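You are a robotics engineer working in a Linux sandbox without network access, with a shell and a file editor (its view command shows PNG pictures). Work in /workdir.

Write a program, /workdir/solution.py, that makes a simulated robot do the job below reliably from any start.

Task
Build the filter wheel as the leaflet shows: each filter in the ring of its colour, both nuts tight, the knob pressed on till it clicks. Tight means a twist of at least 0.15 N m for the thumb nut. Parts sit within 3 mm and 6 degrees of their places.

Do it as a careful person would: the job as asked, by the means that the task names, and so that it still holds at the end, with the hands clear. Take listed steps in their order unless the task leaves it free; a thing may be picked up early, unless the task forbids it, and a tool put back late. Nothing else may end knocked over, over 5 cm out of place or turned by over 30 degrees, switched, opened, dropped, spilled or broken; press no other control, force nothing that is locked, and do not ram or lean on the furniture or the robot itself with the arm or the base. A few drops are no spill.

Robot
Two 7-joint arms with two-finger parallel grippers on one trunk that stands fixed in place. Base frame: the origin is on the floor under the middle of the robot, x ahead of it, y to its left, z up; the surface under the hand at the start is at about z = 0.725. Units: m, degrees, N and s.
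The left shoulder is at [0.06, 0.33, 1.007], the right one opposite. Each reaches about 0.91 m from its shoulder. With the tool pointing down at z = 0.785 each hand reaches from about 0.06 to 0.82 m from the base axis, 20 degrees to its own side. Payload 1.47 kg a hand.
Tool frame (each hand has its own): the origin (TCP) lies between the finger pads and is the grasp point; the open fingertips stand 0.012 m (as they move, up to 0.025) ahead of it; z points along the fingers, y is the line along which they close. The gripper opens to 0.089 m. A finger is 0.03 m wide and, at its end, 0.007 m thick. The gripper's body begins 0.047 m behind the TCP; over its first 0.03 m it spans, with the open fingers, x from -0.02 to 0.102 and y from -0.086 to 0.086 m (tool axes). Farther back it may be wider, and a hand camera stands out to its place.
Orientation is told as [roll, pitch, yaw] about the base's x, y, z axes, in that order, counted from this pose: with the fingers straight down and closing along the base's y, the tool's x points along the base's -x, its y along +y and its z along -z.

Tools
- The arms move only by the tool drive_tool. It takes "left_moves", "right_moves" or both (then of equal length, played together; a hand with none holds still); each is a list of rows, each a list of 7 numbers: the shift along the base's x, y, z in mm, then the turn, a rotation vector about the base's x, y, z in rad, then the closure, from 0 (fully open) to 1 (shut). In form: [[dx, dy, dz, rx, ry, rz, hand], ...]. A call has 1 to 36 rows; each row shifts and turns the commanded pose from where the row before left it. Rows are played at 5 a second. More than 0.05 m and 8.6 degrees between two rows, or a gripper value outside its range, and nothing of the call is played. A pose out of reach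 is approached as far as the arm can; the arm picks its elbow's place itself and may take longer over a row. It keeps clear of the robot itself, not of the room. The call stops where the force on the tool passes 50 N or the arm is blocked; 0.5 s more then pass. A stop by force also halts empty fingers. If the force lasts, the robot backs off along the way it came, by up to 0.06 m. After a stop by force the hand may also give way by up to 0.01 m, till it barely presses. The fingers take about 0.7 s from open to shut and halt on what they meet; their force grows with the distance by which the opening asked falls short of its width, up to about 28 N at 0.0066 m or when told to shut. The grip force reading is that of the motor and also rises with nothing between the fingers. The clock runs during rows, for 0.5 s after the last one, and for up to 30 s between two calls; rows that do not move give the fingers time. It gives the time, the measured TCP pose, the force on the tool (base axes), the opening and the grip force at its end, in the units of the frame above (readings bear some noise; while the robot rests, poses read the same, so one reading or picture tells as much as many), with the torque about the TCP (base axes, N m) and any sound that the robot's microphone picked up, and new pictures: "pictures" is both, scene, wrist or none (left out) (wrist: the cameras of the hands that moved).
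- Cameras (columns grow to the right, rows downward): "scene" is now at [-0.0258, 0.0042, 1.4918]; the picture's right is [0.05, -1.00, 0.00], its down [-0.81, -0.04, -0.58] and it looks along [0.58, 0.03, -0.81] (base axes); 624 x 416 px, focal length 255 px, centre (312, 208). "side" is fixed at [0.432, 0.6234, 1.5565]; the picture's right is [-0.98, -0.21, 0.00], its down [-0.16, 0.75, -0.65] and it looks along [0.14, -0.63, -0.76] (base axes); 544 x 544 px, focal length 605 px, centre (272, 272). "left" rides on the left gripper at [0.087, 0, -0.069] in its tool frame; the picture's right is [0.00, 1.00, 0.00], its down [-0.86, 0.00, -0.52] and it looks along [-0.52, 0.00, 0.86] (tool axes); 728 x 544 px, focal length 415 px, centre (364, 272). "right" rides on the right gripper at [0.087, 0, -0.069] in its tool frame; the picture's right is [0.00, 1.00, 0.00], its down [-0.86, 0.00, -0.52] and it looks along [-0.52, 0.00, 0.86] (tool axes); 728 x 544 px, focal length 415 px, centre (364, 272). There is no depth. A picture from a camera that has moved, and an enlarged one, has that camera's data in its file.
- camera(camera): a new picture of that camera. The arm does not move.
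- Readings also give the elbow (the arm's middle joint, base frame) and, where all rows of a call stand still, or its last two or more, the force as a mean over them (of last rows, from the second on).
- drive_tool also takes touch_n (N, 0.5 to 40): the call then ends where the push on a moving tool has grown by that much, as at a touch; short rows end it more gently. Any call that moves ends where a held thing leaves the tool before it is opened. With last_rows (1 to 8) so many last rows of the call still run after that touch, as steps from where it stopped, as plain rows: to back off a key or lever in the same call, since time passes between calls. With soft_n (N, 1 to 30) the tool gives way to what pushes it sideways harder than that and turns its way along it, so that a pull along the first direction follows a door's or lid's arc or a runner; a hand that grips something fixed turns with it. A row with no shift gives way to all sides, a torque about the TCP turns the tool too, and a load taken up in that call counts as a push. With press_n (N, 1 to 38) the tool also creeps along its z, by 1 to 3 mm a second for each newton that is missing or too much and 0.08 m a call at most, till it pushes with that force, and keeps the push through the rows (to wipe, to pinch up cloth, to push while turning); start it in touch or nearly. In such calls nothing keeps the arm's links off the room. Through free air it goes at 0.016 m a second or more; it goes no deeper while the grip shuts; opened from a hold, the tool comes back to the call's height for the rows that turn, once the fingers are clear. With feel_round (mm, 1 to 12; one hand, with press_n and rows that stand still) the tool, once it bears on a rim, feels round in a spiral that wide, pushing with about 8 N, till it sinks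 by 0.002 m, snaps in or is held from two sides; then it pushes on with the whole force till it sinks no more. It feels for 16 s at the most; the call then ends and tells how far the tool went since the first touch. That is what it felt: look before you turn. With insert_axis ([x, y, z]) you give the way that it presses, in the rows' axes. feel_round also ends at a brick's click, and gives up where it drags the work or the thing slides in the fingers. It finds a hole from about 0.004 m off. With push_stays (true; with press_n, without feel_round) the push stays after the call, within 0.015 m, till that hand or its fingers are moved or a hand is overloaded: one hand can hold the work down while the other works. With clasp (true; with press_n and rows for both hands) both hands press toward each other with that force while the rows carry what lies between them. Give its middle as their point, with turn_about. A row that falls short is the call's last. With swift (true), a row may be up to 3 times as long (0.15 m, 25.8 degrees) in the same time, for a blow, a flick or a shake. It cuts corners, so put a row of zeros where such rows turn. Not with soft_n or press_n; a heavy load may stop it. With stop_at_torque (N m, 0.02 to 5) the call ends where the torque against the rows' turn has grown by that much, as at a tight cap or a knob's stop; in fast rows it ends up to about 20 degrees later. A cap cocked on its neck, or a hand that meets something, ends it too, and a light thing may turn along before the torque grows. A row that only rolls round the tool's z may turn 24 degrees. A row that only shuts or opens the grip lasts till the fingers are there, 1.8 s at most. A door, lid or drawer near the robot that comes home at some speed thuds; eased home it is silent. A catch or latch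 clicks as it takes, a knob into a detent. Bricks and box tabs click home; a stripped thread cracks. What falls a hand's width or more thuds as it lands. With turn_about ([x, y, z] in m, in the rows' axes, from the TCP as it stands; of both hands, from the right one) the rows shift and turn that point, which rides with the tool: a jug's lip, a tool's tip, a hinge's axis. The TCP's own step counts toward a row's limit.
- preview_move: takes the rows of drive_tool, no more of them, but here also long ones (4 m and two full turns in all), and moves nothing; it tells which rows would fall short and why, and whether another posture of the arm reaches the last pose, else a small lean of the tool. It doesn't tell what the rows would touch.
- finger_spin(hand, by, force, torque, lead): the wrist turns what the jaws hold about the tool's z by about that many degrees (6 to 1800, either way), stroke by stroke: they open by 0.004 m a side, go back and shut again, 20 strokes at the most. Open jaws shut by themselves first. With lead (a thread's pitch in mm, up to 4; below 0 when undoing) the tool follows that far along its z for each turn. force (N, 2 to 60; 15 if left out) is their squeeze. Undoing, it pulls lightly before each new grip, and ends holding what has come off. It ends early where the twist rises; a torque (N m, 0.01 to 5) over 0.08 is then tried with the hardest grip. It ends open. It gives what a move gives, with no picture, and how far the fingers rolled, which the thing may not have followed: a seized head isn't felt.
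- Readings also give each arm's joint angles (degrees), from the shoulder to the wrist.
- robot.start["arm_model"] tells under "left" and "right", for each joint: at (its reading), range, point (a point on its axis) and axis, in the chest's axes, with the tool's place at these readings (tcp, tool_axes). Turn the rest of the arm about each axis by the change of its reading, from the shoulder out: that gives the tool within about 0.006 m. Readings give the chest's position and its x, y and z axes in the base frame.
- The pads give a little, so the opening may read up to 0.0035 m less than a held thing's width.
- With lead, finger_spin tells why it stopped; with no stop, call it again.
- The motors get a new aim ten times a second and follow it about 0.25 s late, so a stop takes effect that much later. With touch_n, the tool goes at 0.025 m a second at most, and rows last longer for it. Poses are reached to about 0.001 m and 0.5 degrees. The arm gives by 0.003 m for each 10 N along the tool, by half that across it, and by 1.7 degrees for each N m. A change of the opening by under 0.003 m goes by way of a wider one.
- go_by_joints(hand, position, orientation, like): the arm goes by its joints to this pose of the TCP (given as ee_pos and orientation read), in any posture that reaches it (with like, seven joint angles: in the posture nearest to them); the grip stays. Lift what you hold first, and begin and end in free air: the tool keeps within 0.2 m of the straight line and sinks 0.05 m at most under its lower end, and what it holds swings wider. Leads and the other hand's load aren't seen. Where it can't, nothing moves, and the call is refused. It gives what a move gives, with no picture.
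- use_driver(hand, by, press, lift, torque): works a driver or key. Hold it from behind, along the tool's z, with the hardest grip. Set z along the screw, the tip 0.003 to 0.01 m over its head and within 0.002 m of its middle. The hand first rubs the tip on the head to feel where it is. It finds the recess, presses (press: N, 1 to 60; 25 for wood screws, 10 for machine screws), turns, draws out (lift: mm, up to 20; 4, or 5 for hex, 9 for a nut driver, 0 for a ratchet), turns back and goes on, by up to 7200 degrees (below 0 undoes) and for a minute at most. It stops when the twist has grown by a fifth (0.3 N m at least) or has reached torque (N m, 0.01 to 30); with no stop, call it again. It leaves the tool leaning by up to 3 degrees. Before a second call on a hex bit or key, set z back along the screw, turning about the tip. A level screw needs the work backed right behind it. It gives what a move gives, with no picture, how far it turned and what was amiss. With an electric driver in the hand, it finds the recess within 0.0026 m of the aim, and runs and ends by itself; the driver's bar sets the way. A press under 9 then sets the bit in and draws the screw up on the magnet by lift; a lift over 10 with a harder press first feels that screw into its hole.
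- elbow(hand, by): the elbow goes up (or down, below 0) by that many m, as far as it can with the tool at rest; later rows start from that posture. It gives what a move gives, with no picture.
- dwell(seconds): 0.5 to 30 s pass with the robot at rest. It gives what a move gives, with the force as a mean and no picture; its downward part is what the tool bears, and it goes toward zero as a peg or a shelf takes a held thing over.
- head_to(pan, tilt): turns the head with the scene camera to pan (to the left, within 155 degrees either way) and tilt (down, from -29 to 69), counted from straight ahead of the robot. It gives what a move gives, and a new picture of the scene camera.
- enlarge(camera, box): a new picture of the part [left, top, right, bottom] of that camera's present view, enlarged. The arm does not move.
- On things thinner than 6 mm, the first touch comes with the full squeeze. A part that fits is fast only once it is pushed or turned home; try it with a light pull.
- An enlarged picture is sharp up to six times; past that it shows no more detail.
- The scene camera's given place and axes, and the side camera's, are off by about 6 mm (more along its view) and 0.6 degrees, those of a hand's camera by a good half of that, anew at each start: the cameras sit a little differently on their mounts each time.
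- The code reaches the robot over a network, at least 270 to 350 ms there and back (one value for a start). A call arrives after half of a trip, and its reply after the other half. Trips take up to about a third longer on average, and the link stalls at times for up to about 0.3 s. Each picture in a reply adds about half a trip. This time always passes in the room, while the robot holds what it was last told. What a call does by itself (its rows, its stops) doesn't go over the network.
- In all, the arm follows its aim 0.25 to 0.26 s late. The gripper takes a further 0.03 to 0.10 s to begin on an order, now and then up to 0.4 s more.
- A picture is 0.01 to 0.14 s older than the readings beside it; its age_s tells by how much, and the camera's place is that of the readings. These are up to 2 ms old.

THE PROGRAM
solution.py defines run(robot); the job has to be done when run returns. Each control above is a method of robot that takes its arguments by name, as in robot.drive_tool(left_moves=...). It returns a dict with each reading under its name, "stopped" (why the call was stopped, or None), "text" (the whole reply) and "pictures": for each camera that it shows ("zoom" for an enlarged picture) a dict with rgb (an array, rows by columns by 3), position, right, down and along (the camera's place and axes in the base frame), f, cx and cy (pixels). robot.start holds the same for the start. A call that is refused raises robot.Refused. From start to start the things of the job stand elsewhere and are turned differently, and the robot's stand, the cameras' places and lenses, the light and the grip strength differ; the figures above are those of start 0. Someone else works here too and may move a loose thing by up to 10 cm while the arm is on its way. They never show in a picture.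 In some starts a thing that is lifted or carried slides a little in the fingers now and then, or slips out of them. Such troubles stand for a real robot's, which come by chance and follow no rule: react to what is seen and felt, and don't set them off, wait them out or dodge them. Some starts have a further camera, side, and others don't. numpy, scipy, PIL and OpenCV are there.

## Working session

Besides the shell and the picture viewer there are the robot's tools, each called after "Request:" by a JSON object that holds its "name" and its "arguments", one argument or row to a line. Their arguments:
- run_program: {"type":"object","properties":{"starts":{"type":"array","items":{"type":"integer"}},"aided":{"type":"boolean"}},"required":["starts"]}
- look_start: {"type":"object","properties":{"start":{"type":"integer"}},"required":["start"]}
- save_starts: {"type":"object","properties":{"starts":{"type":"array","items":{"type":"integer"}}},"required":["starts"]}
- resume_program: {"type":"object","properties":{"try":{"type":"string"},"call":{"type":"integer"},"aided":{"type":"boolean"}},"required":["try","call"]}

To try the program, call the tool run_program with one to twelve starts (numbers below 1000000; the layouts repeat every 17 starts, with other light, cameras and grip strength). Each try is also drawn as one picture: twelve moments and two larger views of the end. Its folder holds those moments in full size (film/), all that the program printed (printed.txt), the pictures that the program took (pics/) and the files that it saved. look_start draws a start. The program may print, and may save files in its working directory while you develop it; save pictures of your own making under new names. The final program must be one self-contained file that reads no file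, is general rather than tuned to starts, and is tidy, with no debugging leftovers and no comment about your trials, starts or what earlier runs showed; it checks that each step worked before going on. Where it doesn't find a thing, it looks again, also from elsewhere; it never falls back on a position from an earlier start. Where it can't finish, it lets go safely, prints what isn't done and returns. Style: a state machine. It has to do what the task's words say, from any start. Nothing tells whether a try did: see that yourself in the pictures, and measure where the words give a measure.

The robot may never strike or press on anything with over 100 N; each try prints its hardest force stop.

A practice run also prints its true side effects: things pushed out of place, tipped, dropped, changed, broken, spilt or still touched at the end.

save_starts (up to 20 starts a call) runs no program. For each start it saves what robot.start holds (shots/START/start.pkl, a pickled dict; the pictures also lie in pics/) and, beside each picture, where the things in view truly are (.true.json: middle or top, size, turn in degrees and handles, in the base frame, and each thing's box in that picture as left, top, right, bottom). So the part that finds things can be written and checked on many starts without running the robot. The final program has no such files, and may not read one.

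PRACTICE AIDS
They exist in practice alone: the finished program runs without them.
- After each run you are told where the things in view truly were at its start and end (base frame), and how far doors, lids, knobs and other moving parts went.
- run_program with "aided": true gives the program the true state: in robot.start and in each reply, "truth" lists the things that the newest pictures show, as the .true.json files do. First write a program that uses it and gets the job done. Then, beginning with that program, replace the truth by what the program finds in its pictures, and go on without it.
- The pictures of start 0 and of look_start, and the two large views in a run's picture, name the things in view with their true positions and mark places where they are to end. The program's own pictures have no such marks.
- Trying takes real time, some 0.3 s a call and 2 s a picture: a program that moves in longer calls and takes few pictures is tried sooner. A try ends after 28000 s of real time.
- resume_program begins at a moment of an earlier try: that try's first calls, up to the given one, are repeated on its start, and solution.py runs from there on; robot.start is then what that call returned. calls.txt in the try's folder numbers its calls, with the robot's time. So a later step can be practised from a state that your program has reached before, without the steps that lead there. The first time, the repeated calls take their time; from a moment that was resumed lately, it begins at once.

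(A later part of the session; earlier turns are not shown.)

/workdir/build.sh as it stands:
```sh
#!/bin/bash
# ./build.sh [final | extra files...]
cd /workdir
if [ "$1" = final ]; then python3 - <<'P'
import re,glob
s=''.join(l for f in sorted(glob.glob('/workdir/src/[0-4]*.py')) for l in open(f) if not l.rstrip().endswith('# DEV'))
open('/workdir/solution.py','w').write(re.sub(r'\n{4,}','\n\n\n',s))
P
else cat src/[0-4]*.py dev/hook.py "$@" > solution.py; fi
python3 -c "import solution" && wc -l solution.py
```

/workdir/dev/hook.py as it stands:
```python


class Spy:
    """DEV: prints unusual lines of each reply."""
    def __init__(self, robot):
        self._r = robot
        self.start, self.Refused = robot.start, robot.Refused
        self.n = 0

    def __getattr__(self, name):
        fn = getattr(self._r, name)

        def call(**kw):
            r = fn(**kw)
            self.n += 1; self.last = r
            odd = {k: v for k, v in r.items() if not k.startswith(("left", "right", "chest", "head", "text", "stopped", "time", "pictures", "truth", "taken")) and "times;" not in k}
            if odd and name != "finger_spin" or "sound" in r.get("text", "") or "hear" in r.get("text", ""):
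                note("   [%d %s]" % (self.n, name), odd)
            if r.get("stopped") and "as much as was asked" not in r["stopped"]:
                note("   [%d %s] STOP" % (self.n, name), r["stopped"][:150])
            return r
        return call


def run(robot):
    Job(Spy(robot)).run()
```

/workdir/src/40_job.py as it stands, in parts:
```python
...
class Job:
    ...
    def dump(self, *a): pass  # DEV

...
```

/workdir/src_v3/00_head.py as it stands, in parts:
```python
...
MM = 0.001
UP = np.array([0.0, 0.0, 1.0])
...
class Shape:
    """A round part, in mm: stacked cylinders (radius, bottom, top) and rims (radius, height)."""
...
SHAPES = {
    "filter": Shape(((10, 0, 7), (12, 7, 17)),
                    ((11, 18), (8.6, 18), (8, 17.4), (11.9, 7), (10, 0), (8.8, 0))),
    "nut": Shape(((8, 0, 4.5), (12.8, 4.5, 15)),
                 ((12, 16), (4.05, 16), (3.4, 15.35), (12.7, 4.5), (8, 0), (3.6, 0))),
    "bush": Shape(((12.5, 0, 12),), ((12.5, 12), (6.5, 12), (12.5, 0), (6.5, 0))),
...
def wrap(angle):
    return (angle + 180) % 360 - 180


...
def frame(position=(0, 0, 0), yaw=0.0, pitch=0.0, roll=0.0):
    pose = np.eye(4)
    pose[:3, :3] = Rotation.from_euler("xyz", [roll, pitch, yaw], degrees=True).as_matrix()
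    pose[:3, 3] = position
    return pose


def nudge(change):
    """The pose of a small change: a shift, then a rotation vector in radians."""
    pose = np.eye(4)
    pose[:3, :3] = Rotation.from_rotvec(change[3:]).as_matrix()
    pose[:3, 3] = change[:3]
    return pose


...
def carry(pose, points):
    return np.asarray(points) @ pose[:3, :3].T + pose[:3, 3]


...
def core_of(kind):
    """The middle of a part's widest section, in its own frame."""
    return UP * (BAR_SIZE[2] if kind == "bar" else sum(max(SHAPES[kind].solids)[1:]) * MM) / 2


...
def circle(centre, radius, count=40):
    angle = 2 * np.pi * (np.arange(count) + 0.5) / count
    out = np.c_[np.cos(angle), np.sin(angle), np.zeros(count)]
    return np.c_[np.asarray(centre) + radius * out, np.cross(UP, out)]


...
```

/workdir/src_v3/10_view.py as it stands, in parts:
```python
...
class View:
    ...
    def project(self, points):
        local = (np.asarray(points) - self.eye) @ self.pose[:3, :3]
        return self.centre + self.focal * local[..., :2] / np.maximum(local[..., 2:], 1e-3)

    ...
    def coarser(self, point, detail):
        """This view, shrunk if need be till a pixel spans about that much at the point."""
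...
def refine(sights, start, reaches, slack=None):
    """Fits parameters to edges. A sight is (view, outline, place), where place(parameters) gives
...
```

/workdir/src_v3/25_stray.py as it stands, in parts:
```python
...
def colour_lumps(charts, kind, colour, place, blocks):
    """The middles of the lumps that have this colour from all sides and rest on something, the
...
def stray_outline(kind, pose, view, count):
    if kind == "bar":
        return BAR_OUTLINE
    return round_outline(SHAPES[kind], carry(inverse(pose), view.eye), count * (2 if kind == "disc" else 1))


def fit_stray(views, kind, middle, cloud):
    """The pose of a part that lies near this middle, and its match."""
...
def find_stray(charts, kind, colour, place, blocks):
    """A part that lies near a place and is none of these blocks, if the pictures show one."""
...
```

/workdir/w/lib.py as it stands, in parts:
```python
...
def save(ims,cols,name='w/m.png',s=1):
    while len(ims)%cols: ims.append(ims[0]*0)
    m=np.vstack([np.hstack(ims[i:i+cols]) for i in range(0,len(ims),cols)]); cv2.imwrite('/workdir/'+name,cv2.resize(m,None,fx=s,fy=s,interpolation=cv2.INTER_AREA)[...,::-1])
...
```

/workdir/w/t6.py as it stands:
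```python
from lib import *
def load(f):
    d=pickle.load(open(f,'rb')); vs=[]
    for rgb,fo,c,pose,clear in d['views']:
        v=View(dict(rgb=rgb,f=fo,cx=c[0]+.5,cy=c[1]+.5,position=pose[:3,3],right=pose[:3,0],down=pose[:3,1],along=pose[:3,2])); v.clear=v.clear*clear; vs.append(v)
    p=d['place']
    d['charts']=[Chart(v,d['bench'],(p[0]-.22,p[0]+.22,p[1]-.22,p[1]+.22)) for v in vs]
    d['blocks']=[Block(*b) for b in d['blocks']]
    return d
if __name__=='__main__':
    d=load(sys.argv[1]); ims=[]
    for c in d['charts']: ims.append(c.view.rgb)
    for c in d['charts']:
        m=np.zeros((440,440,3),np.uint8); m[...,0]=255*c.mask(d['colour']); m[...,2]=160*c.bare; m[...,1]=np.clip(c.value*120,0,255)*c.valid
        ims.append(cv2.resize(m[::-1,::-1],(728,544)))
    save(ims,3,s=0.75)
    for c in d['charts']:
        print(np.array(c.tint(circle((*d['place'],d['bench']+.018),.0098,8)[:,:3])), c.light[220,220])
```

```bash
cd /workdir; grep -E "DROP|TROUBLE|found|staged at|SKEW|SQUARE|peak" runs/026_*/log.txt | cut -c10-170
```

```text
start15/log.txt:DROP spacer bush at [0.51, 0.16, 0.81] tilt 55
start15/log.txt:TROUBLE insert: dropped on purpose
start15/log.txt:  found [410.22, 64.49, 736.95] lean 90.24 0.71
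start15/log.txt:== spacer bush right 6.64 tilt 20.25 ('staged at', [0.41, 0.018, 0.731], 'lean', 16, 'hand', 54) 163.0
start15/log.txt:  found [409.89, 21.24, 724.89] lean 0.0 0.84
start15/log.txt:DROP filter disc at [0.5, 0.22, 0.8] tilt 0
start15/log.txt:TROUBLE insert: dropped on purpose
start15/log.txt:  found [497.59, 218.78, 724.91] lean 0.0 0.74
start15/log.txt:DROP green filter at [0.63, -0.2, 0.82] tilt 55
start15/log.txt:TROUBLE insert: dropped on purpose
start15/log.txt:  found [646.6, -173.42, 736.55] lean 91.24 0.64
start15/log.txt:== green filter right 5.57 tilt 16.27 ('staged at', [0.527, -0.139, 0.728], 'lean', 16, 'hand', 59) 431.2
start15/log.txt:  found [522.47, -137.84, 725.25] lean 0.0 0.76
start15/log.txt:DROP teal filter at [0.51, -0.25, 0.8] tilt 0
start15/log.txt:TROUBLE insert: dropped on purpose
start15/log.txt:  found [523.23, -257.37, 725.31] lean 0.0 0.77
start15/log.txt:SKEW -9.0 -4.91
start15/log.txt:SQUARE disc left -9.0 1.16
start15/log.txt:SQUARE filter left 3.94 1.42
start15/log.txt:peak MB 420
start16/log.txt:TROUBLE insert: the filter disc does not go into its seat
start16/log.txt:TROUBLE approach: the blue filter is not where it was
start16/log.txt:  found [392.13, -150.7, 725.85] lean 0.0 0.77
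start16/log.txt:DROP white filter at [0.55, -0.07, 0.82] tilt 0
start16/log.txt:TROUBLE insert: dropped on purpose
start16/log.txt:  found [564.09, -48.88, 734.62] lean 71.59 0.53
start16/log.txt:== white filter right 4.86 tilt 6.68 ('staged at', [0.559, -0.112, 0.726], 'lean', 8, 'hand', 57) 415.6
start16/log.txt:  found [559.55, -110.58, 725.76] lean 0.0 0.68
start16/log.txt:DROP yellow filter at [0.67, 0.15, 0.83] tilt 45
start16/log.txt:TROUBLE insert: dropped on purpose
start16/log.txt:  found [679.3, 195.28, 753.7] lean 179.86 0.64
start16/log.txt:== yellow filter left 12.03 tilt 19.91 ('staged at', [0.496, 0.181, 0.739], 'lean', 98, 'hand', 62) 578.0
start16/log.txt:  found [489.61, 185.73, 734.93] lean 73.44 0.66
start16/log.txt:== yellow filter left 4.3 tilt 13.59 ('staged at', [0.49, 0.18, 0.725], 'lean', 0, 'hand', 60) 639.5
start16/log.txt:  found [490.13, 179.34, 725.59] lean 0.0 0.75
start16/log.txt:SKEW -9.0 1.25
start16/log.txt:SQUARE disc left -9.0 1.16
start16/log.txt:TROUBLE insert: the bridge bar has slid in the fingers
start16/log.txt:TROUBLE stage: the bridge bar slipped out of the fingers
start16/log.txt:SQUARE disc left 9.0 1.16
start16/log.txt:  found [459.97, 193.05, 724.71] lean 0.0 0.81
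start16/log.txt:== left thumb nut right 3.04 tilt 0.0 ('staged at', [0.5, 0.17, 0.725], 'lean', 0, 'hand', 0) 855.2
start16/log.txt:TROUBLE insert: the left arm was stopped: stopped in row 12 (left hand): the held thing left the tool; the commanded pose is now the measured one
start16/log.txt:  found [531.73, 88.86, 724.82] lean 0.0 0.74
start16/log.txt:peak MB 416
start3/log.txt:DROP filter disc at [0.53, 0.29, 0.85] tilt 0
start3/log.txt:TROUBLE insert: dropped on purpose
start3/log.txt:  found [529.47, 286.2, 724.67] lean 0.0 0.73
start3/log.txt:DROP yellow filter at [0.52, 0.14, 0.81] tilt 55
start3/log.txt:TROUBLE insert: dropped on purpose
start3/log.txt:  found [537.29, 116.91, 768.38] lean 0.0 0.72
start3/log.txt:SKEW -9.0 -1.07
start3/log.txt:SQUARE disc left -9.0 1.16
start3/log.txt:TROUBLE insert: the bridge bar has slid in the fingers
start3/log.txt:TROUBLE insert: the bridge bar has slid in the fingers
start3/log.txt:DROP left thumb nut at [0.52, 0.09, 0.86] tilt -30
start3/log.txt:TROUBLE insert: dropped on purpose
start3/log.txt:  found [385.06, 197.68, 725.05] lean 0.0 0.74
start3/log.txt:TROUBLE approach: the right thumb nut is not where it was
start3/log.txt:  found [329.78, -18.36, 740.32] lean 174.87 0.68
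start3/log.txt:== right thumb nut left 10.12 tilt 14.87 ('staged at', [0.362, -0.01, 0.739], 'lean', 98, 'hand', 62) 921.2
start3/log.txt:TROUBLE stage: the left arm was stopped: stopped in row 10 (left hand): the held thing left the tool; the commanded pose is now the measured one
start3/log.txt:  found [349.23, -20.67, 725.06] lean 0.0 0.78
start3/log.txt:DROP right thumb nut at [0.38, -0.01, 0.8] tilt 0
start3/log.txt:TROUBLE insert: dropped on purpose
start3/log.txt:  found [379.24, -11.99, 724.9] lean 0.0 0.78
start3/log.txt:SQUARE filter left 7.96 1.42
start3/log.txt:peak MB 455
start7/log.txt:DROP spacer bush at [0.58, 0.09, 0.89] tilt 45
start7/log.txt:TROUBLE insert: dropped on purpose
start7/log.txt:  found [711.68, 152.13, 724.76] lean 0.0 0.8
start7/log.txt:DROP purple filter at [0.58, -0.04, 0.85] tilt 45
start7/log.txt:TROUBLE insert: dropped on purpose
start7/log.txt:  found [590.72, -58.69, 725.88] lean 0.0 0.72
start7/log.txt:TROUBLE insert: the right arm was stopped: stopped in row 11 (right hand): the held thing left the tool; the commanded pose is now the measured on
start7/log.txt:  found [525.09, -139.26, 725.92] lean 0.0 0.66
start7/log.txt:DROP yellow filter at [0.68, -0.01, 0.8] tilt 45
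start7/log.txt:TROUBLE insert: dropped on purpose
start7/log.txt:  found [613.35, -109.26, 741.78] lean 178.12 0.7
start7/log.txt:== yellow filter right 11.28 tilt 18.13 ('staged at', [0.549, -0.115, 0.738], 'lean', 98, 'hand', 62) 690.2
start7/log.txt:  found [545.23, -110.72, 736.12] lean 89.39 0.6
start7/log.txt:== yellow filter right 5.28 tilt 14.41 ('staged at', [0.537, -0.11, 0.729], 'lean', 16, 'hand', 59) 743.4
start7/log.txt:  found [535.0, -109.22, 725.8] lean 0.0 0.72
start7/log.txt:SKEW 7.0 -0.1
start7/log.txt:SQUARE disc left 7.0 1.16
start7/log.txt:TROUBLE insert: the left arm was stopped: stopped in row 8 (left hand): the held thing left the tool; the commanded pose is now the measured one
start7/log.txt:  found [712.77, -0.84, 725.54] lean 0.0 0.78
start7/log.txt:== left thumb nut left 3.49 tilt 10.0 ('staged at', [0.46, 0.2, 0.725], 'lean', 0, 'hand', 10) 990.1
start7/log.txt:TROUBLE insert: the left arm was stopped: stopped in row 9 (left hand): the held thing left the tool; the commanded pose is now the measured one
start7/log.txt:  found [525.8, 214.89, 740.89] lean 178.63 0.69
start7/log.txt:== left thumb nut left 10.22 tilt 18.63 ('staged at', [0.458, 0.209, 0.739], 'lean', 98, 'hand', 62) 1117.3
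start7/log.txt:  found [556.02, 303.27, 740.69] lean 177.62 0.68
start7/log.txt:== left thumb nut left 10.4 tilt 17.62 ('staged at', [0.443, 0.204, 0.739], 'lean', 98, 'hand', 62) 1210.1
start7/log.txt:TROUBLE stage: the left arm was stopped: stopped in row 1 (left hand): the force on the tool passed its limit at 62 N (the readings are from after
start7/log.txt:TROUBLE stage: the left arm was stopped: stopped (left hand): the held thing left the tool; the commanded pose is now the measured one
start7/log.txt:  found [593.85, 225.5, 740.88] lean 178.3 0.69
start7/log.txt:== left thumb nut left 10.28 tilt 18.3 ('staged at', [0.394, 0.233, 0.739], 'lean', 98, 'hand', 62) 1325.5
start7/log.txt:  found [461.08, 207.4, 737.48] lean 90.52 0.65
start7/log.txt:== left thumb nut left 5.41 tilt 15.53 ('staged at', [0.398, 0.198, 0.729], 'lean', 16, 'hand', 59) 1418.8
start7/log.txt:  found [399.35, 197.36, 725.3] lean 0.0 0.8
start7/log.txt:  found [505.78, -366.42, 722.74] lean 38.03 0.57
start7/log.txt:== right thumb nut right 3.99 tilt 2.14 ('staged at', [0.43, -0.23, 0.725], 'lean', 0, 'hand', 40) 1887.7
start7/log.txt:  found [419.22, -223.2, 720.19] lean 36.76 0.53
start7/log.txt:== right thumb nut right 3.81 tilt 1.77 ('staged at', [0.42, -0.22, 0.725], 'lean', 0, 'hand', 35) 2176.9
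start7/log.txt:TROUBLE grip: the fingers did not get the right thumb nut
start7/log.txt:  found [419.14, -222.92, 719.82] lean 36.94 0.53
start7/log.txt:== right thumb nut right 5.84 tilt 46.93 ('staged at', [0.39, -0.2, 0.725], 'lean', 0, 'hand', 10) 2516.9
start7/log.txt:TROUBLE grip: the fingers did not get the right thumb nut
start7/log.txt:  found [432.23, -224.41, 720.15] lean 24.5 0.51
start7/log.txt:== right thumb nut right 3.52 tilt 4.52 ('staged at', [0.43, -0.22, 0.725], 'lean', 0, 'hand', 20) 2784.5
start7/log.txt:TROUBLE grip: the fingers did not get the right thumb nut
start7/log.txt:  found [422.84, -220.87, 720.4] lean 32.59 0.53
start7/log.txt:== right thumb nut left 6.29 tilt 6.67 ('staged at', [0.399, -0.199, 0.726], 'lean', 8, 'hand', 22) 3038.6
start7/log.txt:TROUBLE grip: the fingers did not get the right thumb nut
start7/log.txt:  found [425.12, -235.63, 718.22] lean 26.05 0.5
start7/log.txt:== right thumb nut left 5.45 tilt 51.05 ('staged at', [0.43, -0.23, 0.725], 'lean', 0, 'hand', 25) 3359.7
start7/log.txt:TROUBLE grip: the fingers did not get the right thumb nut
start7/log.txt:  found [424.36, -221.88, 721.22] lean 31.67 0.51
start7/log.txt:== right thumb nut left 6.63 tilt 33.38 ('staged at', [0.419, -0.22, 0.726], 'lean', 8, 'hand', 57) 3672.7
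start7/log.txt:  found [420.34, -229.66, 718.62] lean 27.97 0.52
start7/log.txt:== right thumb nut right 5.92 tilt 2.03 ('staged at', [0.42, -0.23, 0.725], 'lean', 0, 'hand', 30) 3975.6
start7/log.txt:TROUBLE grip: the fingers did not get the right thumb nut
start7/log.txt:  found [428.75, -215.55, 722.19] lean 39.52 0.54
start7/log.txt:== right thumb nut left 6.13 tilt 39.52 ('staged at', [0.43, -0.22, 0.725], 'lean', 0, 'hand', 0) 4278.1
start7/log.txt:TROUBLE grip: the fingers did not get the right thumb nut
start7/log.txt:  found [420.5, -229.46, 718.58] lean 26.28 0.5
start7/log.txt:== right thumb nut right 7.47 tilt 41.22 ('staged at', [0.42, -0.23, 0.725], 'lean', 0, 'hand', 15) 4353.2
start7/log.txt:TROUBLE grip: the fingers did not get the right thumb nut
start7/log.txt:  found [415.55, -215.9, 718.5] lean 25.99 0.51
start7/log.txt:== right thumb nut left 7.14 tilt 7.43 ('staged at', [0.38, -0.22, 0.726], 'lean', 0, 'hand', 25) 4412.3
start7/log.txt:TROUBLE grip: the fingers did not get the right thumb nut
start7/log.txt:peak MB 453
```

```bash
cd /workdir; n=$(grep -n "== left thumb" runs/026_start7/log.txt | head -1 | cut -d: -f1); sed -n "$n,$((n+125))p" runs/026_start7/log.txt | cut -c1-190 | grep -v unfold
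```

```text
== left thumb nut left 0.12 tilt 0.0  867.0
 seen [-0.5, -0.59] 0.76
 grip 25.3 [0.03, -0.29, 1.16] 0.75
   [370 drive_tool] STOP stopped in row 8 (left hand): the held thing left the tool; the commanded pose is now the measured one
TROUBLE insert: the left arm was stopped: stopped in row 8 (left hand): the held thing left the tool; the commanded pose is now the measured one
RECOVER at [0.58, 0.14, 0.84] 0.1 [0.0, 0.5, 0.1] 883.1
  head disc -7.5 0.0 0.65
survey: missing [('nut', 'yellow')] least 0.71
  inspect 10 left [0.58, 0.14]
  lump [619.0, 98.1, 774.17] 88 [631.03, 96.74, 768.65] axis [-0.88, 0.06, -0.47] 0.41
  inspect 11 left [0.66, 0.1]
  lump [621.2, 96.2, 774.17] 89 [622.59, 96.21, 773.04] axis [-0.03, 0.23, -0.97] 0.43
  lump [711.2, 0.2, 738.17] 419 [712.66, -0.25, 725.24] axis [-0.0, -0.02, 1.0] 0.78
  inspect 12 right [0.71, -0.0]
  lump [710.86, -2.05, 738.17] 416 [712.77, -0.84, 725.54] axis [-0.0, 0.01, 1.0] 0.78
  found [712.77, -0.84, 725.54] lean 0.0 0.78
== left thumb nut left 3.49 tilt 10.0 ('staged at', [0.46, 0.2, 0.725], 'lean', 0, 'hand', 10) 990.1
 grip 25.7 [0.18, -0.21, 0.72] 0.62
 staged 7.05 [-0.57, 0.58, 2.05] [9.8, 12.3, 7.8, 146.7, 17.6, 13.2, -49.6]
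== left thumb nut left 0.11 tilt 0.0  1032.8
 seen [-0.37, -0.72] 0.72
 grip 25.9 [0.28, -0.2, 1.28] 0.66
   [422 drive_tool] STOP stopped in row 9 (left hand): the held thing left the tool; the commanded pose is now the measured one
TROUBLE insert: the left arm was stopped: stopped in row 9 (left hand): the held thing left the tool; the commanded pose is now the measured one
RECOVER at [0.58, 0.15, 0.84] 0.1 [0.9, 0.0, 0.5] 1045.9
  head disc -7.5 -7.5 0.65
survey: missing [('nut', 'yellow'), ('nut', 'yellow')] least 0.71
  inspect 13 left [0.58, 0.15]
  lump [618.2, 98.9, 774.17] 87 [631.03, 96.69, 768.58] axis [-0.87, 0.05, -0.48] 0.41
  lump [528.2, 212.9, 735.17] 361 [526.25, 214.73, 740.79] axis [0.03, 0.01, -1.0] 0.66
  inspect 14 left [0.53, 0.21]
  lump [524.45, 215.93, 735.17] 359 [525.8, 214.89, 740.89] axis [0.01, 0.02, -1.0] 0.69
  found [525.8, 214.89, 740.89] lean 178.63 0.69
== left thumb nut left 10.22 tilt 18.63 ('staged at', [0.458, 0.209, 0.739], 'lean', 98, 'hand', 62) 1117.3
 staged 1.13 [-0.6, 0.1, 1.13] [-39.1, 55.3, 16.2, 123.4, -108.9, -50.0, 7.3]
  inspect 15 left [0.46, 0.21]
  lump [458.12, 201.62, 738.17] 322 [459.37, 193.35, 737.37] axis [-0.22, 0.97, 0.15] 0.41
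  lump [554.12, 300.62, 735.17] 375 [556.2, 302.66, 740.61] axis [-0.07, -0.01, -1.0] 0.68
  inspect 16 left [0.56, 0.3]
  lump [557.4, 303.86, 735.17] 367 [556.02, 303.27, 740.69] axis [-0.02, 0.03, -1.0] 0.68
  found [556.02, 303.27, 740.69] lean 177.62 0.68
== left thumb nut left 10.4 tilt 17.62 ('staged at', [0.443, 0.204, 0.739], 'lean', 98, 'hand', 62) 1210.1
  MISS [3.52, -2.06, 7.19] [0.43, 0.2, 0.77] [1.6, 63.1, -138.6] [80.9, 25.9, -33.8, 143.3, -78.2, 50.5, 161.7] 360.05 58.8 []
  MISS [1.72, -2.36, 6.99] [0.43, 0.2, 0.77] [1.8, 62.6, -138.5] [80.8, 25.4, -33.8, 143.6, -78.3, 50.2, 161.7] 360.05 58.8 []
   [475 drive_tool] {'stops so far': '1, the hardest at 62 N'}
   [475 drive_tool] STOP stopped in row 1 (left hand): the force on the tool passed its limit at 62 N (the readings are from after the stop); the commanded pose is now the mea
TROUBLE stage: the left arm was stopped: stopped in row 1 (left hand): the force on the tool passed its limit at 62 N (the readings are from after the stop); the commanded pose is now the me
RECOVER at [0.44, 0.19, 0.77] 25.9 [-0.7, -0.2, 5.7] 1239.8
   [476 drive_tool] {'stops so far': '1, the hardest at 62 N'}
   [477 drive_tool] {'stops so far': '1, the hardest at 62 N'}
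   [478 drive_tool] {'stops so far': '1, the hardest at 62 N'}
  MISS [-0.54, -3.35, 27.89] [0.44, 0.2, 0.77] [0.7, 62.1, 163.9] [-26.1, 5.1, 45.3, 164.5, -175.2, 50.5, 175.1] 352.22 -61.84 ['0 (row 10: joint 5, 7 at its end (1 is at the shoulder); shor
   [479 drive_tool] {'stops so far': '1, the hardest at 62 N'}
  MISS [-1.14, -4.45, 27.39] [0.44, 0.2, 0.77] [0.7, 62.1, 163.9] [-25.9, 5.3, 45.4, 164.5, -174.8, 50.6, 174.9] 352.22 -61.84 [' 1 (row 1: joint 5, 7 at its end (1 is at the shoulder); shor
   [480 drive_tool] {'stops so far': '1, the hardest at 62 N'}
  MISS [-1.14, -4.45, 27.39] [0.44, 0.2, 0.77] [0.7, 62.1, 163.5] [-26.1, 5.3, 45.3, 164.5, -175.7, 50.5, 175.1] 352.22 -61.84 [' 1 (row 1: joint 5, 7 at its end (1 is at the shoulder); shor
   [481 drive_tool] {'stops so far': '1, the hardest at 62 N'}
  MISS [0.0, 0.0, -200.0] [0.44, 0.2, 1.0] [0.7, 62.1, 163.5] [-36.4, 3.8, 55.9, 164.6, -175.6, 49.1, 175.6] 496.61 3.07 [' 1 (row 1: joint 5, 7 at its end (1 is at the shoulder); short by 0
   [482 go_by_joints] {'heard': 'thud', 'stops so far': '1, the hardest at 62 N'}
   [482 go_by_joints] STOP stopped (left hand): the held thing left the tool; the commanded pose is now the measured one
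TROUBLE stage: the left arm was stopped: stopped (left hand): the held thing left the tool; the commanded pose is now the measured one
RECOVER at [0.48, 0.22, 0.88] 0.0 [-0.2, -0.2, 0.0] 1252.8
   [483 drive_tool] {'stops so far': '1, the hardest at 62 N'}
   [484 drive_tool] {'stops so far': '1, the hardest at 62 N'}
   [485 head_to] {'stops so far': '1, the hardest at 62 N'}
  head disc -7.5 -7.5 0.65
survey: missing [('nut', 'yellow'), ('nut', 'yellow')] least 0.7
   [492 drive_tool] {'stops so far': '1, the hardest at 62 N'}
   [493 go_by_joints] {'stops so far': '1, the hardest at 62 N'}
   [494 drive_tool] {'stops so far': '1, the hardest at 62 N'}
   [496 drive_tool] {'stops so far': '1, the hardest at 62 N'}
   [498 drive_tool] {'stops so far': '1, the hardest at 62 N'}
  inspect 17 left [0.48, 0.22]
  lump [464.0, 198.0, 738.17] 301 [460.88, 207.16, 737.59] axis [0.22, -0.97, 0.01] 0.49
  lump [590.0, 225.0, 735.17] 278 [593.73, 224.88, 740.93] axis [-0.06, 0.03, -1.0] 0.73
   [500 drive_tool] {'stops so far': '1, the hardest at 62 N'}
   [502 drive_tool] {'stops so far': '1, the hardest at 62 N'}
   [504 drive_tool] {'stops so far': '1, the hardest at 62 N'}
  inspect 18 left [0.59, 0.22]
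  lump [594.93, 226.08, 735.17] 372 [593.85, 225.5, 740.88] axis [0.01, 0.03, -1.0] 0.69
  found [593.85, 225.5, 740.88] lean 178.3 0.69
== left thumb nut left 10.28 tilt 18.3 ('staged at', [0.394, 0.233, 0.739], 'lean', 98, 'hand', 62) 1325.5
   [506 drive_tool] {'stops so far': '1, the hardest at 62 N'}
   [507 drive_tool] {'stops so far': '1, the hardest at 62 N'}
   [508 drive_tool] {'stops so far': '1, the hardest at 62 N'}
   [509 drive_tool] {'stops so far': '1, the hardest at 62 N'}
   [510 drive_tool] {'stops so far': '1, the hardest at 62 N'}
   [511 drive_tool] {'stops so far': '1, the hardest at 62 N'}
 staged 1.16 [1.14, -0.28, 1.16] [91.8, 30.4, -40.2, 146.8, -62.0, 47.8, 161.0]
   [512 drive_tool] {'stops so far': '1, the hardest at 62 N'}
   [513 drive_tool] {'stops so far': '1, the hardest at 62 N'}
   [514 drive_tool] {'stops so far': '1, the hardest at 62 N'}
   [515 go_by_joints] {'stops so far': '1, the hardest at 62 N'}
   [516 drive_tool] {'stops so far': '1, the hardest at 62 N'}
   [518 drive_tool] {'stops so far': '1, the hardest at 62 N'}
   [520 drive_tool] {'stops so far': '1, the hardest at 62 N'}
  inspect 19 left [0.4, 0.23]
  lump [396.2, 239.55, 738.17] 304 [391.96, 232.47, 736.75] axis [0.6, 0.8, 0.02] 0.46
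  lump [462.2, 197.55, 738.17] 297 [461.08, 207.4, 737.48] axis [0.26, -0.97, -0.01] 0.65
   [522 drive_tool] {'stops so far': '1, the hardest at 62 N'}
   [524 drive_tool] {'stops so far': '1, the hardest at 62 N'}
   [526 drive_tool] {'stops so far': '1, the hardest at 62 N'}
  inspect 20 left [0.46, 0.21]
  lump [462.28, 199.6, 738.17] 327 [463.4, 199.9, 718.9] axis [-0.08, -0.05, 1.0] 0.41
  lump [399.28, 238.6, 738.17] 314 [392.12, 231.95, 737.94] axis [0.62, 0.78, 0.06] 0.43
  found [461.08, 207.4, 737.48] lean 90.52 0.65
== left thumb nut left 5.41 tilt 15.53 ('staged at', [0.398, 0.198, 0.729], 'lean', 16, 'hand', 59) 1418.8
   [528 drive_tool] {'stops so far': '1, the hardest at 62 N'}
   [529 drive_tool] {'stops so far': '1, the hardest at 62 N'}
   [530 drive_tool] {'stops so far': '1, the hardest at 62 N'}
   [531 drive_tool] {'stops so far': '1, the hardest at 62 N'}
   [532 drive_tool] {'stops so far': '1, the hardest at 62 N'}
   [533 drive_tool] {'stops so far': '1, the hardest at 62 N'}
 staged 0.72 [1.52, 0.11, 0.72] [38.6, 22.8, 13.1, 143.9, -78.0, 66.1, 165.4]
   [534 drive_tool] {'stops so far': '1, the hardest at 62 N'}
   [535 drive_tool] {'stops so far': '1, the hardest at 62 N'}
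   [536 drive_tool] {'stops so far': '1, the hardest at 62 N'}
```

```bash
cd /workdir; cat w/t11.py; echo ------; cat w/t13.py; ls runs/*/insp*.pkl | wc -l; ls -d runs/*/insp01.pkl
```

```text
from t6 import *
import t6
for f in sum((sorted(glob.glob(a)) for a in sys.argv[1:]),[]):
    d=load(f); t0=time.time()
    mid,cloud=colour_lumps(d['charts'],d['kind'],d['colour'],d['place'],d['blocks'])
    print(f[-22:],d['kind'],d['colour'],np.round(d['place'],2),len(mid),end=' ')
    log=[]
    import lib
    find_stray.__globals__['note']=lambda *a: log.append(round(float(a[-1]),2) if "lump" in a[0] else np.round(a[1:],2).tolist())
    s=find_stray(d['charts'],d['kind'],d['colour'],d['place'],d['blocks'])
    print(log,s and ((s.pose[:3,3]*1e3).round().tolist(),round(lean_of(s.pose))),round(time.time()-t0,1))
------
from t6 import *
ims=[]
for f in sys.argv[1:]:
    d=load(f); find_stray.__globals__['note']=lambda *a:0
    s=find_stray(d['charts'],d['kind'],d['colour'],d['place'],d['blocks']); k=d['kind']
    m=carry(s.pose,height_of(k)/2*UP); print(f[-10:],round(lean_of(s.pose)),s.match)
    pickle.dump(s.pose,open(f+'.pose','wb'))
    for c in d['charts']:
        z=4; im=cv2.resize(np.uint8(255*(c.view.rgb/255.)**0.6),None,fx=z,fy=z,interpolation=cv2.INTER_CUBIC); u=(c.view.project(m)*z).astype(int)
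        im=np.pad(im,((180,180),(180,180),(0,0))); u=np.clip(u,0,np.array(im.shape[1::-1])-360); ims.append(im[u[1]:u[1]+360,u[0]:u[0]+360])
save(ims,6,s=0.75)
484
runs/020_start5/insp01.pkl
runs/020_start7/insp01.pkl
runs/021_start8/insp01.pkl
runs/021_start9/insp01.pkl
runs/022_start11/insp01.pkl
runs/022_start2/insp01.pkl
runs/022_start6/insp01.pkl
runs/022_start8/insp01.pkl
runs/022_start9/insp01.pkl
runs/024_start14/insp01.pkl
runs/024_start15/insp01.pkl
runs/024_start18/insp01.pkl
runs/024_start21/insp01.pkl
runs/025_start13/insp01.pkl
runs/025_start14/insp01.pkl
runs/025_start15/insp01.pkl
runs/025_start16/insp01.pkl
runs/025_start3/insp01.pkl
runs/025_start7/insp01.pkl
runs/026_start15/insp01.pkl
runs/026_start16/insp01.pkl
runs/026_start3/insp01.pkl
runs/026_start7/insp01.pkl
```

```bash
cd /workdir; cat w/t6.py | head -30; cat w/lib.py | head -20; ./build.sh; cd w; cat > t15.py <<'E'
from t6 import *
find_stray.__globals__['note']=lambda *a:0
ims=[]
for spec in sys.argv[1:]:
    f,x,y=spec.split(','); d=load(f); k=d['kind']
    mids,cloud=colour_lumps(d['charts'],k,d['colour'],d['place'],d['blocks'])
    mid=min(mids,key=lambda m:np.linalg.norm(m[:2]-[float(x)/1e3,float(y)/1e3]))
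    views=[c.view for c in d['charts']]
    pose,match=fit_stray(views,k,mid,cloud)
    print(f[-10:],mid.round(4),carry(pose,core_of(k)).round(4),pose[:3,2].round(2),round(match,2),[ (t['centre'],t['yaw'],t['tilt']) for t in d.get('truth') or [] if np.hypot(*(np.array(t['centre'][:2])-mid[:2]))<0.02])
    for v in views:
        z=5; im=cv2.resize(np.uint8(255*(v.rgb/255.)**0.7),None,fx=z,fy=z,interpolation=cv2.INTER_CUBIC); u=(v.project(mid)*z).astype(int)
        for p in (v.project(carry(pose,stray_outline(k,pose,v,40)[:,:3]))+0.5)*z: cv2.circle(im,tuple(int(a) for a in p),1,(0,0,255),-1)
        im=np.pad(im,((180,180),(180,180),(0,0))); u=np.clip(u,0,np.array(im.shape[1::-1])-360); ims.append(im[u[1]:u[1]+360,u[0]:u[0]+360])
save(ims,3,s=1)
E
R=../runs/026_start7; python3 t15.py $R/insp15.pkl,458,201 $R/insp19.pkl,396,239 $R/insp20.pkl,462,200
```

```text
from lib import *
def load(f):
    d=pickle.load(open(f,'rb')); vs=[]
    for rgb,fo,c,pose,clear in d['views']:
        v=View(dict(rgb=rgb,f=fo,cx=c[0]+.5,cy=c[1]+.5,position=pose[:3,3],right=pose[:3,0],down=pose[:3,1],along=pose[:3,2])); v.clear=v.clear*clear; vs.append(v)
    p=d['place']
    d['charts']=[Chart(v,d['bench'],(p[0]-.22,p[0]+.22,p[1]-.22,p[1]+.22)) for v in vs]
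    d['blocks']=[Block(*b) for b in d['blocks']]
    return d
if __name__=='__main__':
    d=load(sys.argv[1]); ims=[]
    for c in d['charts']: ims.append(c.view.rgb)
    for c in d['charts']:
        m=np.zeros((440,440,3),np.uint8); m[...,0]=255*c.mask(d['colour']); m[...,2]=160*c.bare; m[...,1]=np.clip(c.value*120,0,255)*c.valid
        ims.append(cv2.resize(m[::-1,::-1],(728,544)))
    save(ims,3,s=0.75)
    for c in d['charts']:
        print(np.array(c.tint(circle((*d['place'],d['bench']+.018),.0098,8)[:,:3])), c.light[220,220])
import sys,pickle,json,glob,time,collections
exec(''.join(open(f).read() for f in sorted(glob.glob('/workdir/src/[0-4]*.py'))))
np.set_printoptions(precision=2,suppress=True,linewidth=170)
def V(p,mount=None):
    v=View(p,mount)
    if 'clear' in p: v.clear*=p['clear']
    return v
def overlay(v,items,zoom=1):
    im=cv2.resize(v.rgb,None,fx=zoom,fy=zoom,interpolation=cv2.INTER_CUBIC).copy()
    for o,p,c in items:
        for u in (v.project(carry(p,o[:,:3]))+.5)*zoom-.5: cv2.circle(im,(int(u[0]*16),int(u[1]*16)),16,c,-1,cv2.LINE_AA,4)
    return im
def save(ims,cols,name='w/m.png',s=1):
    while len(ims)%cols: ims.append(ims[0]*0)
    m=np.vstack([np.hstack(ims[i:i+cols]) for i in range(0,len(ims),cols)]); cv2.imwrite('/workdir/'+name,cv2.resize(m,None,fx=s,fy=s,interpolation=cv2.INTER_AREA)[...,::-1])
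SETS=sorted(glob.glob('/workdir/runs/01[23]_start*/S.pkl'))
1863 solution.py
insp15.pkl [0.46 0.2  0.74] [0.46 0.2  0.74] [-0.22  0.96  0.17] 0.4 [([0.457, 0.203, 0.737], 14.0, 90)]
insp19.pkl [0.4  0.24 0.74] [0.4  0.24 0.74] [0.6  0.8  0.02] 0.46 [([0.397, 0.238, 0.737], 141.0, 90)]
insp20.pkl [0.46 0.2  0.74] [0.46 0.2  0.73] [-0.07 -0.04  1.  ] 0.41 [([0.462, 0.199, 0.737], 15.0, 90)]
```

View /workdir/w/m.png

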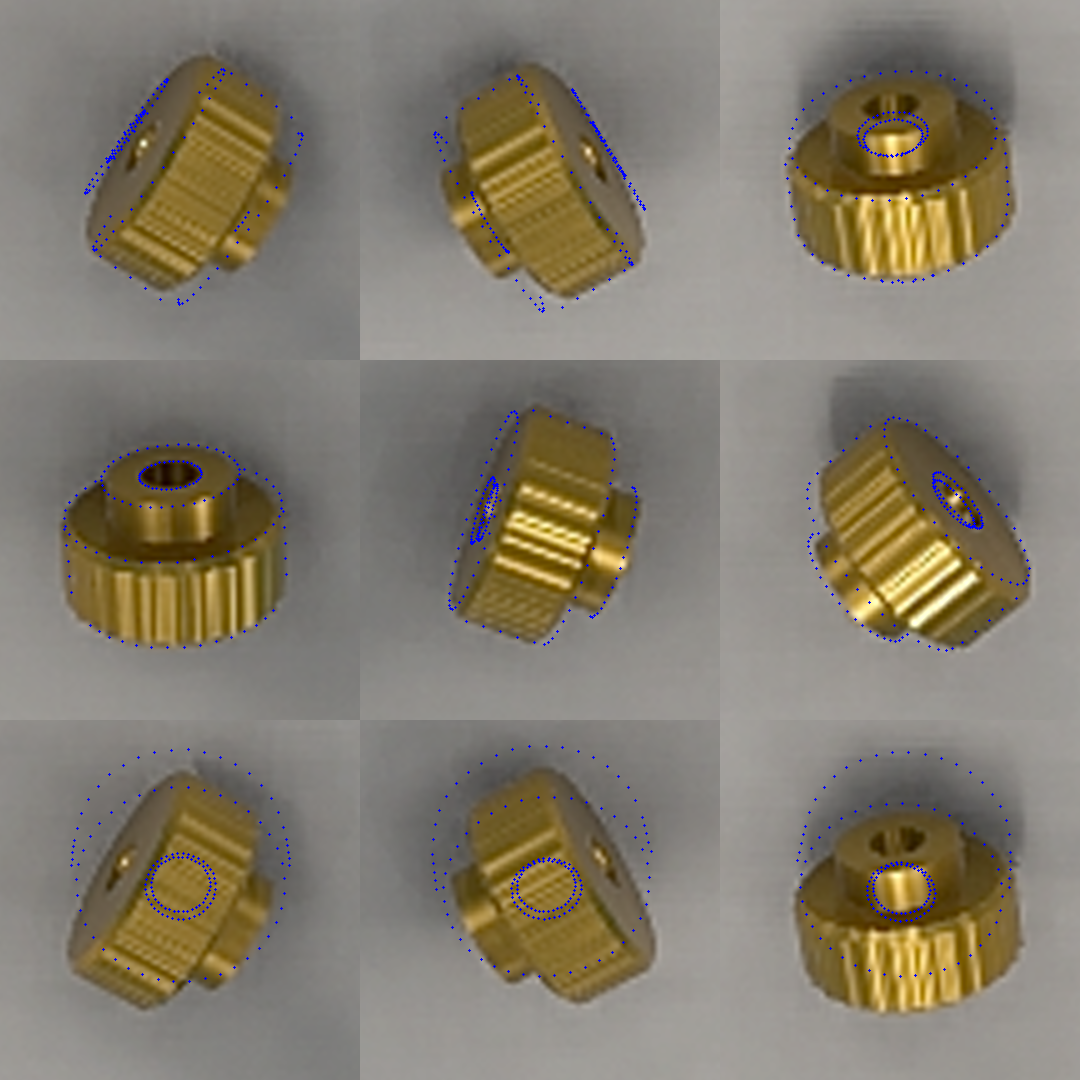

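```bash
cd /workdir/w; cat > t16.py <<'E'
# index of inspections with truth
import pickle,glob,numpy as np,collections,json
NAME={'bush':'spacer bush','disc':'filter disc','bar':'bridge bar','nut':'thumb nut','knob':'wheel knob'}
out=[]
for f in sorted(glob.glob('/workdir/runs/*/insp*.pkl')):
    d=pickle.load(open(f,'rb'))
    if not d.get('truth'): continue
    name=NAME.get(d['kind'],d['colour']+' filter')
    base=d['blocks'][0][0][:3,3]
    pos=[t for t in d['truth'] if t['name']==name and max(abs(np.array(t['centre'][:2])-d['place']))<0.095
         and not (d['kind']=='nut' and t['centre'][2]>0.79 and abs(t['centre'][0]-base[0])<0.002)]
    others=[t['name'] for t in d['truth'] if max(abs(np.array(t['centre'][:2])-d['place']))<0.11 and t['name']!=name]
    out.append(dict(f=f,kind=d['kind'],colour=d['colour'],pos=[(t['centre'],t['tilt']) for t in pos],others=others))
json.dump(out,open('index.json','w'))
c=collections.Counter((o['kind'],o['colour'] if o['kind']=='filter' and o['colour'] in('white','yellow') else '', tuple(sorted(set(min(int(round(t/30))*30,180) for _,t in o['pos'])))) for o in out)
print(len(out)); print(sorted(c.items()))
E
python3 t16.py
```

```text
457
[(('bar', '', (0,)), 4), (('bar', '', (30,)), 1), (('bush', '', ()), 4), (('bush', '', (0,)), 5), (('bush', '', (30,)), 1), (('bush', '', (90,)), 1), (('bush', '', (150,)), 2), (('bush', '', (180,)), 5), (('disc', '', ()), 1), (('disc', '', (0,)), 10), (('filter', '', ()), 4), (('filter', '', (0,)), 18), (('filter', '', (30,)), 1), (('filter', '', (60,)), 2), (('filter', '', (90,)), 15), (('filter', '', (150,)), 1), (('filter', '', (180,)), 5), (('filter', 'white', ()), 182), (('filter', 'white', (0,)), 14), (('filter', 'white', (60,)), 2), (('filter', 'white', (180,)), 2), (('filter', 'yellow',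 ()), 2), (('filter', 'yellow', (0,)), 6), (('filter', 'yellow', (60,)), 3), (('filter', 'yellow', (90,)), 1), (('filter', 'yellow', (180,)), 4), (('knob', '', ()), 48), (('knob', '', (0,)), 4), (('knob', '', (90,)), 5), (('knob', '', (120,)), 4), (('knob', '', (180,)), 4), (('nut', '', ()), 67), (('nut', '', (0,)), 7), (('nut', '', (0, 90)), 1), (('nut', '', (0, 180)), 1), (('nut', '', (90,)), 15), (('nut', '', (180,)), 5)]
```

```bash
cd /workdir/w; cat > t17.py <<'E'
# true poses of nuts; shape variants
from t6 import *
import os
idx=[o for o in json.load(open('index.json')) if o['kind']=='nut' and o['pos']]
cases=[]
if not os.path.exists('nutcases.pkl'):
  for o in idx:
    d=load(o['f']); views=[c.view for c in d['charts']]
    for c,tilt in o['pos']:
        if tilt<60: continue
        c=np.array(c)
        coarse=[v.coarser(c,0.7*MM) for v in views]
        shifts=np.mgrid[-3:4,-3:4,-2:3].reshape(3,-1).T*0.6*MM
        best=[]
        for yaw in range(0,360,6) if tilt<150 else [0]:
            p=frame(c,yaw,tilt)@frame(-8*MM*UP)
            s=np.mean([v.match(stray_outline('nut',p,v,40),p,shifts) for v in coarse],axis=0)
            best.append((s.max(),yaw,frame(shifts[s.argmax()])@p))
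        best.sort(key=lambda b:-b[0])
        opp=[b for b in best if abs(wrap(b[1]-best[0][1]))>90]
        print(o['f'][-26:],tilt,round(best[0][0],2),best[0][1],opp and (round(opp[0][0],2),opp[0][1]))
        cases.append((o['f'],c,best[0][2]))
  pickle.dump(cases,open('nutcases.pkl','wb'))
E
python3 t17.py
```

```text
runs/020_start7/insp18.pkl 180 0.69 0 []
runs/020_start7/insp19.pkl 90 0.57 348 (np.float32(0.27), 168)
runs/020_start7/insp22.pkl 90 0.59 246 (np.float32(0.3), 66)
runs/026_start3/insp05.pkl 180 0.69 0 []
runs/026_start7/insp13.pkl 180 0.67 0 []
runs/026_start7/insp14.pkl 180 0.66 0 []
runs/026_start7/insp14.pkl 180 0.7 0 []
runs/026_start7/insp15.pkl 90 0.46 282 (np.float32(0.3), 114)
runs/026_start7/insp16.pkl 180 0.7 0 []
runs/026_start7/insp17.pkl 90 0.48 288 (np.float32(0.34), 96)
runs/026_start7/insp18.pkl 180 0.7 0 []
runs/026_start7/insp19.pkl 90 0.45 48 (np.float32(0.29), 216)
runs/026_start7/insp19.pkl 90 0.64 288 (np.float32(0.36), 102)
runs/026_start7/insp20.pkl 90 0.45 48 (np.float32(0.32), 240)
runs/026_start7/insp20.pkl 90 0.46 282 (np.float32(0.32), 90)
runs/026_start7/insp21.pkl 90 0.53 48 (np.float32(0.3), 228)
runs/026_start7/insp24.pkl 90 0.44 54 (np.float32(0.27), 150)
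runs/026_start7/insp32.pkl 90 0.43 54 (np.float32(0.27), 150)
runs/026_start7/insp40.pkl 90 0.44 54 (np.float32(0.27), 150)
runs/026_start7/insp48.pkl 90 0.44 54 (np.float32(0.27), 150)
runs/026_start7/insp55.pkl 90 0.44 54 (np.float32(0.27), 246)
runs/026_start7/insp63.pkl 90 0.43 54 (np.float32(0.28), 150)
runs/026_start7/insp70.pkl 90 0.45 54 (np.float32(0.28), 150)
runs/026_start7/insp78.pkl 90 0.46 54 (np.float32(0.27), 240)
runs/026_start7/insp87.pkl 90 0.44 54 (np.float32(0.26), 150)
```

```bash
cd /workdir/w; cat > t18.py <<'E'
from t6 import *
cases=pickle.load(open('nutcases.pkl','rb'))[:16]
D=[(load(f),p) for f,c,p in cases]
def polish(views,pose):
    for reach in (1.5*MM,1*MM,0.7*MM):
        sights=[(v,stray_outline('nut',pose,v,40),lambda x,b=pose:b@nudge(x)) for v in views]
        pose=pose@nudge(refine(sights,np.zeros(6),(reach,),np.array([3*MM]*3+[0.2]*3))[0])
    return pose
def score(views,pose): return np.mean([v.match(stray_outline('nut',pose,v,40),pose,np.zeros((1,3)))[0] for v in views])
R0=((12, 16), (4.05, 16), (3.4, 15.35), (12.7, 4.5), (8, 0), (3.6, 0))
V_={'now':Shape(((8, 0, 4.5), (12.8, 4.5, 15)),R0),
'z5':Shape(((8, 0, 5), (12.8, 5, 15)),((12, 16), (4.05, 16), (3.4, 15.35), (12.7, 5), (8, 0), (3.6, 0))),
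'z5.5':Shape(((8, 0, 5.5), (12.8, 5.5, 15)),((12, 16), (4.05, 16), (3.4, 15.35), (12.7, 5.5), (8, 0), (3.6, 0))),
'z6':Shape(((8, 0, 6), (12.8, 6, 15)),((12, 16), (4.05, 16), (3.4, 15.35), (12.7, 6), (8, 0), (3.6, 0))),
'z5 top':Shape(((8, 0, 5), (12.8, 5, 15),(12,15,16)),((12, 16), (4.05, 16), (3.4, 15.35), (12.7, 5), (8, 0), (3.6, 0))),
'z5 top neck':Shape(((8, 0, 5), (12.8, 5, 15),(12,15,16)),((12, 16), (4.05, 16), (3.4, 15.35), (12.7, 5), (8, 0), (3.6, 0),(8,5))),
'z5 top 12.5':Shape(((8, 0, 5), (12.5, 5, 15),(12,15,16)),((12, 16), (4.05, 16), (3.4, 15.35), (12.5, 5), (8, 0), (3.6, 0))),
}
for n,s in V_.items():
    SHAPES['nut']=s; r=[]
    for d,p in D:
        views=[c.view for c in d['charts']]; r.append(score(views,polish(views,p)))
    print(f'{n:14s}',np.array(r),np.mean(r).round(3))
E
python3 t18.py
```

```text
now            [0.71 0.56 0.6  0.68 0.69 0.66 0.69 0.46 0.68 0.49 0.7  0.47 0.65 0.47 0.47 0.53] 0.595
z5             [0.71 0.59 0.61 0.69 0.68 0.66 0.7  0.49 0.7  0.53 0.69 0.5  0.66 0.5  0.5  0.55] 0.611
z5.5           [0.69 0.58 0.61 0.69 0.66 0.66 0.71 0.49 0.69 0.53 0.69 0.5  0.7  0.48 0.49 0.55] 0.608
z6             [0.69 0.56 0.6  0.7  0.68 0.66 0.7  0.49 0.7  0.53 0.7  0.5  0.67 0.49 0.5  0.57] 0.609
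z5 top         [0.71 0.61 0.62 0.69 0.68 0.66 0.7  0.54 0.7  0.57 0.69 0.54 0.65 0.55 0.54 0.57] 0.626
z5 top neck    [0.67 0.59 0.6  0.66 0.65 0.64 0.69 0.53 0.7  0.54 0.71 0.52 0.65 0.52 0.53 0.56] 0.61
z5 top 12.5    [0.7  0.6  0.61 0.69 0.69 0.68 0.71 0.54 0.71 0.56 0.69 0.54 0.65 0.53 0.54 0.57] 0.627
```

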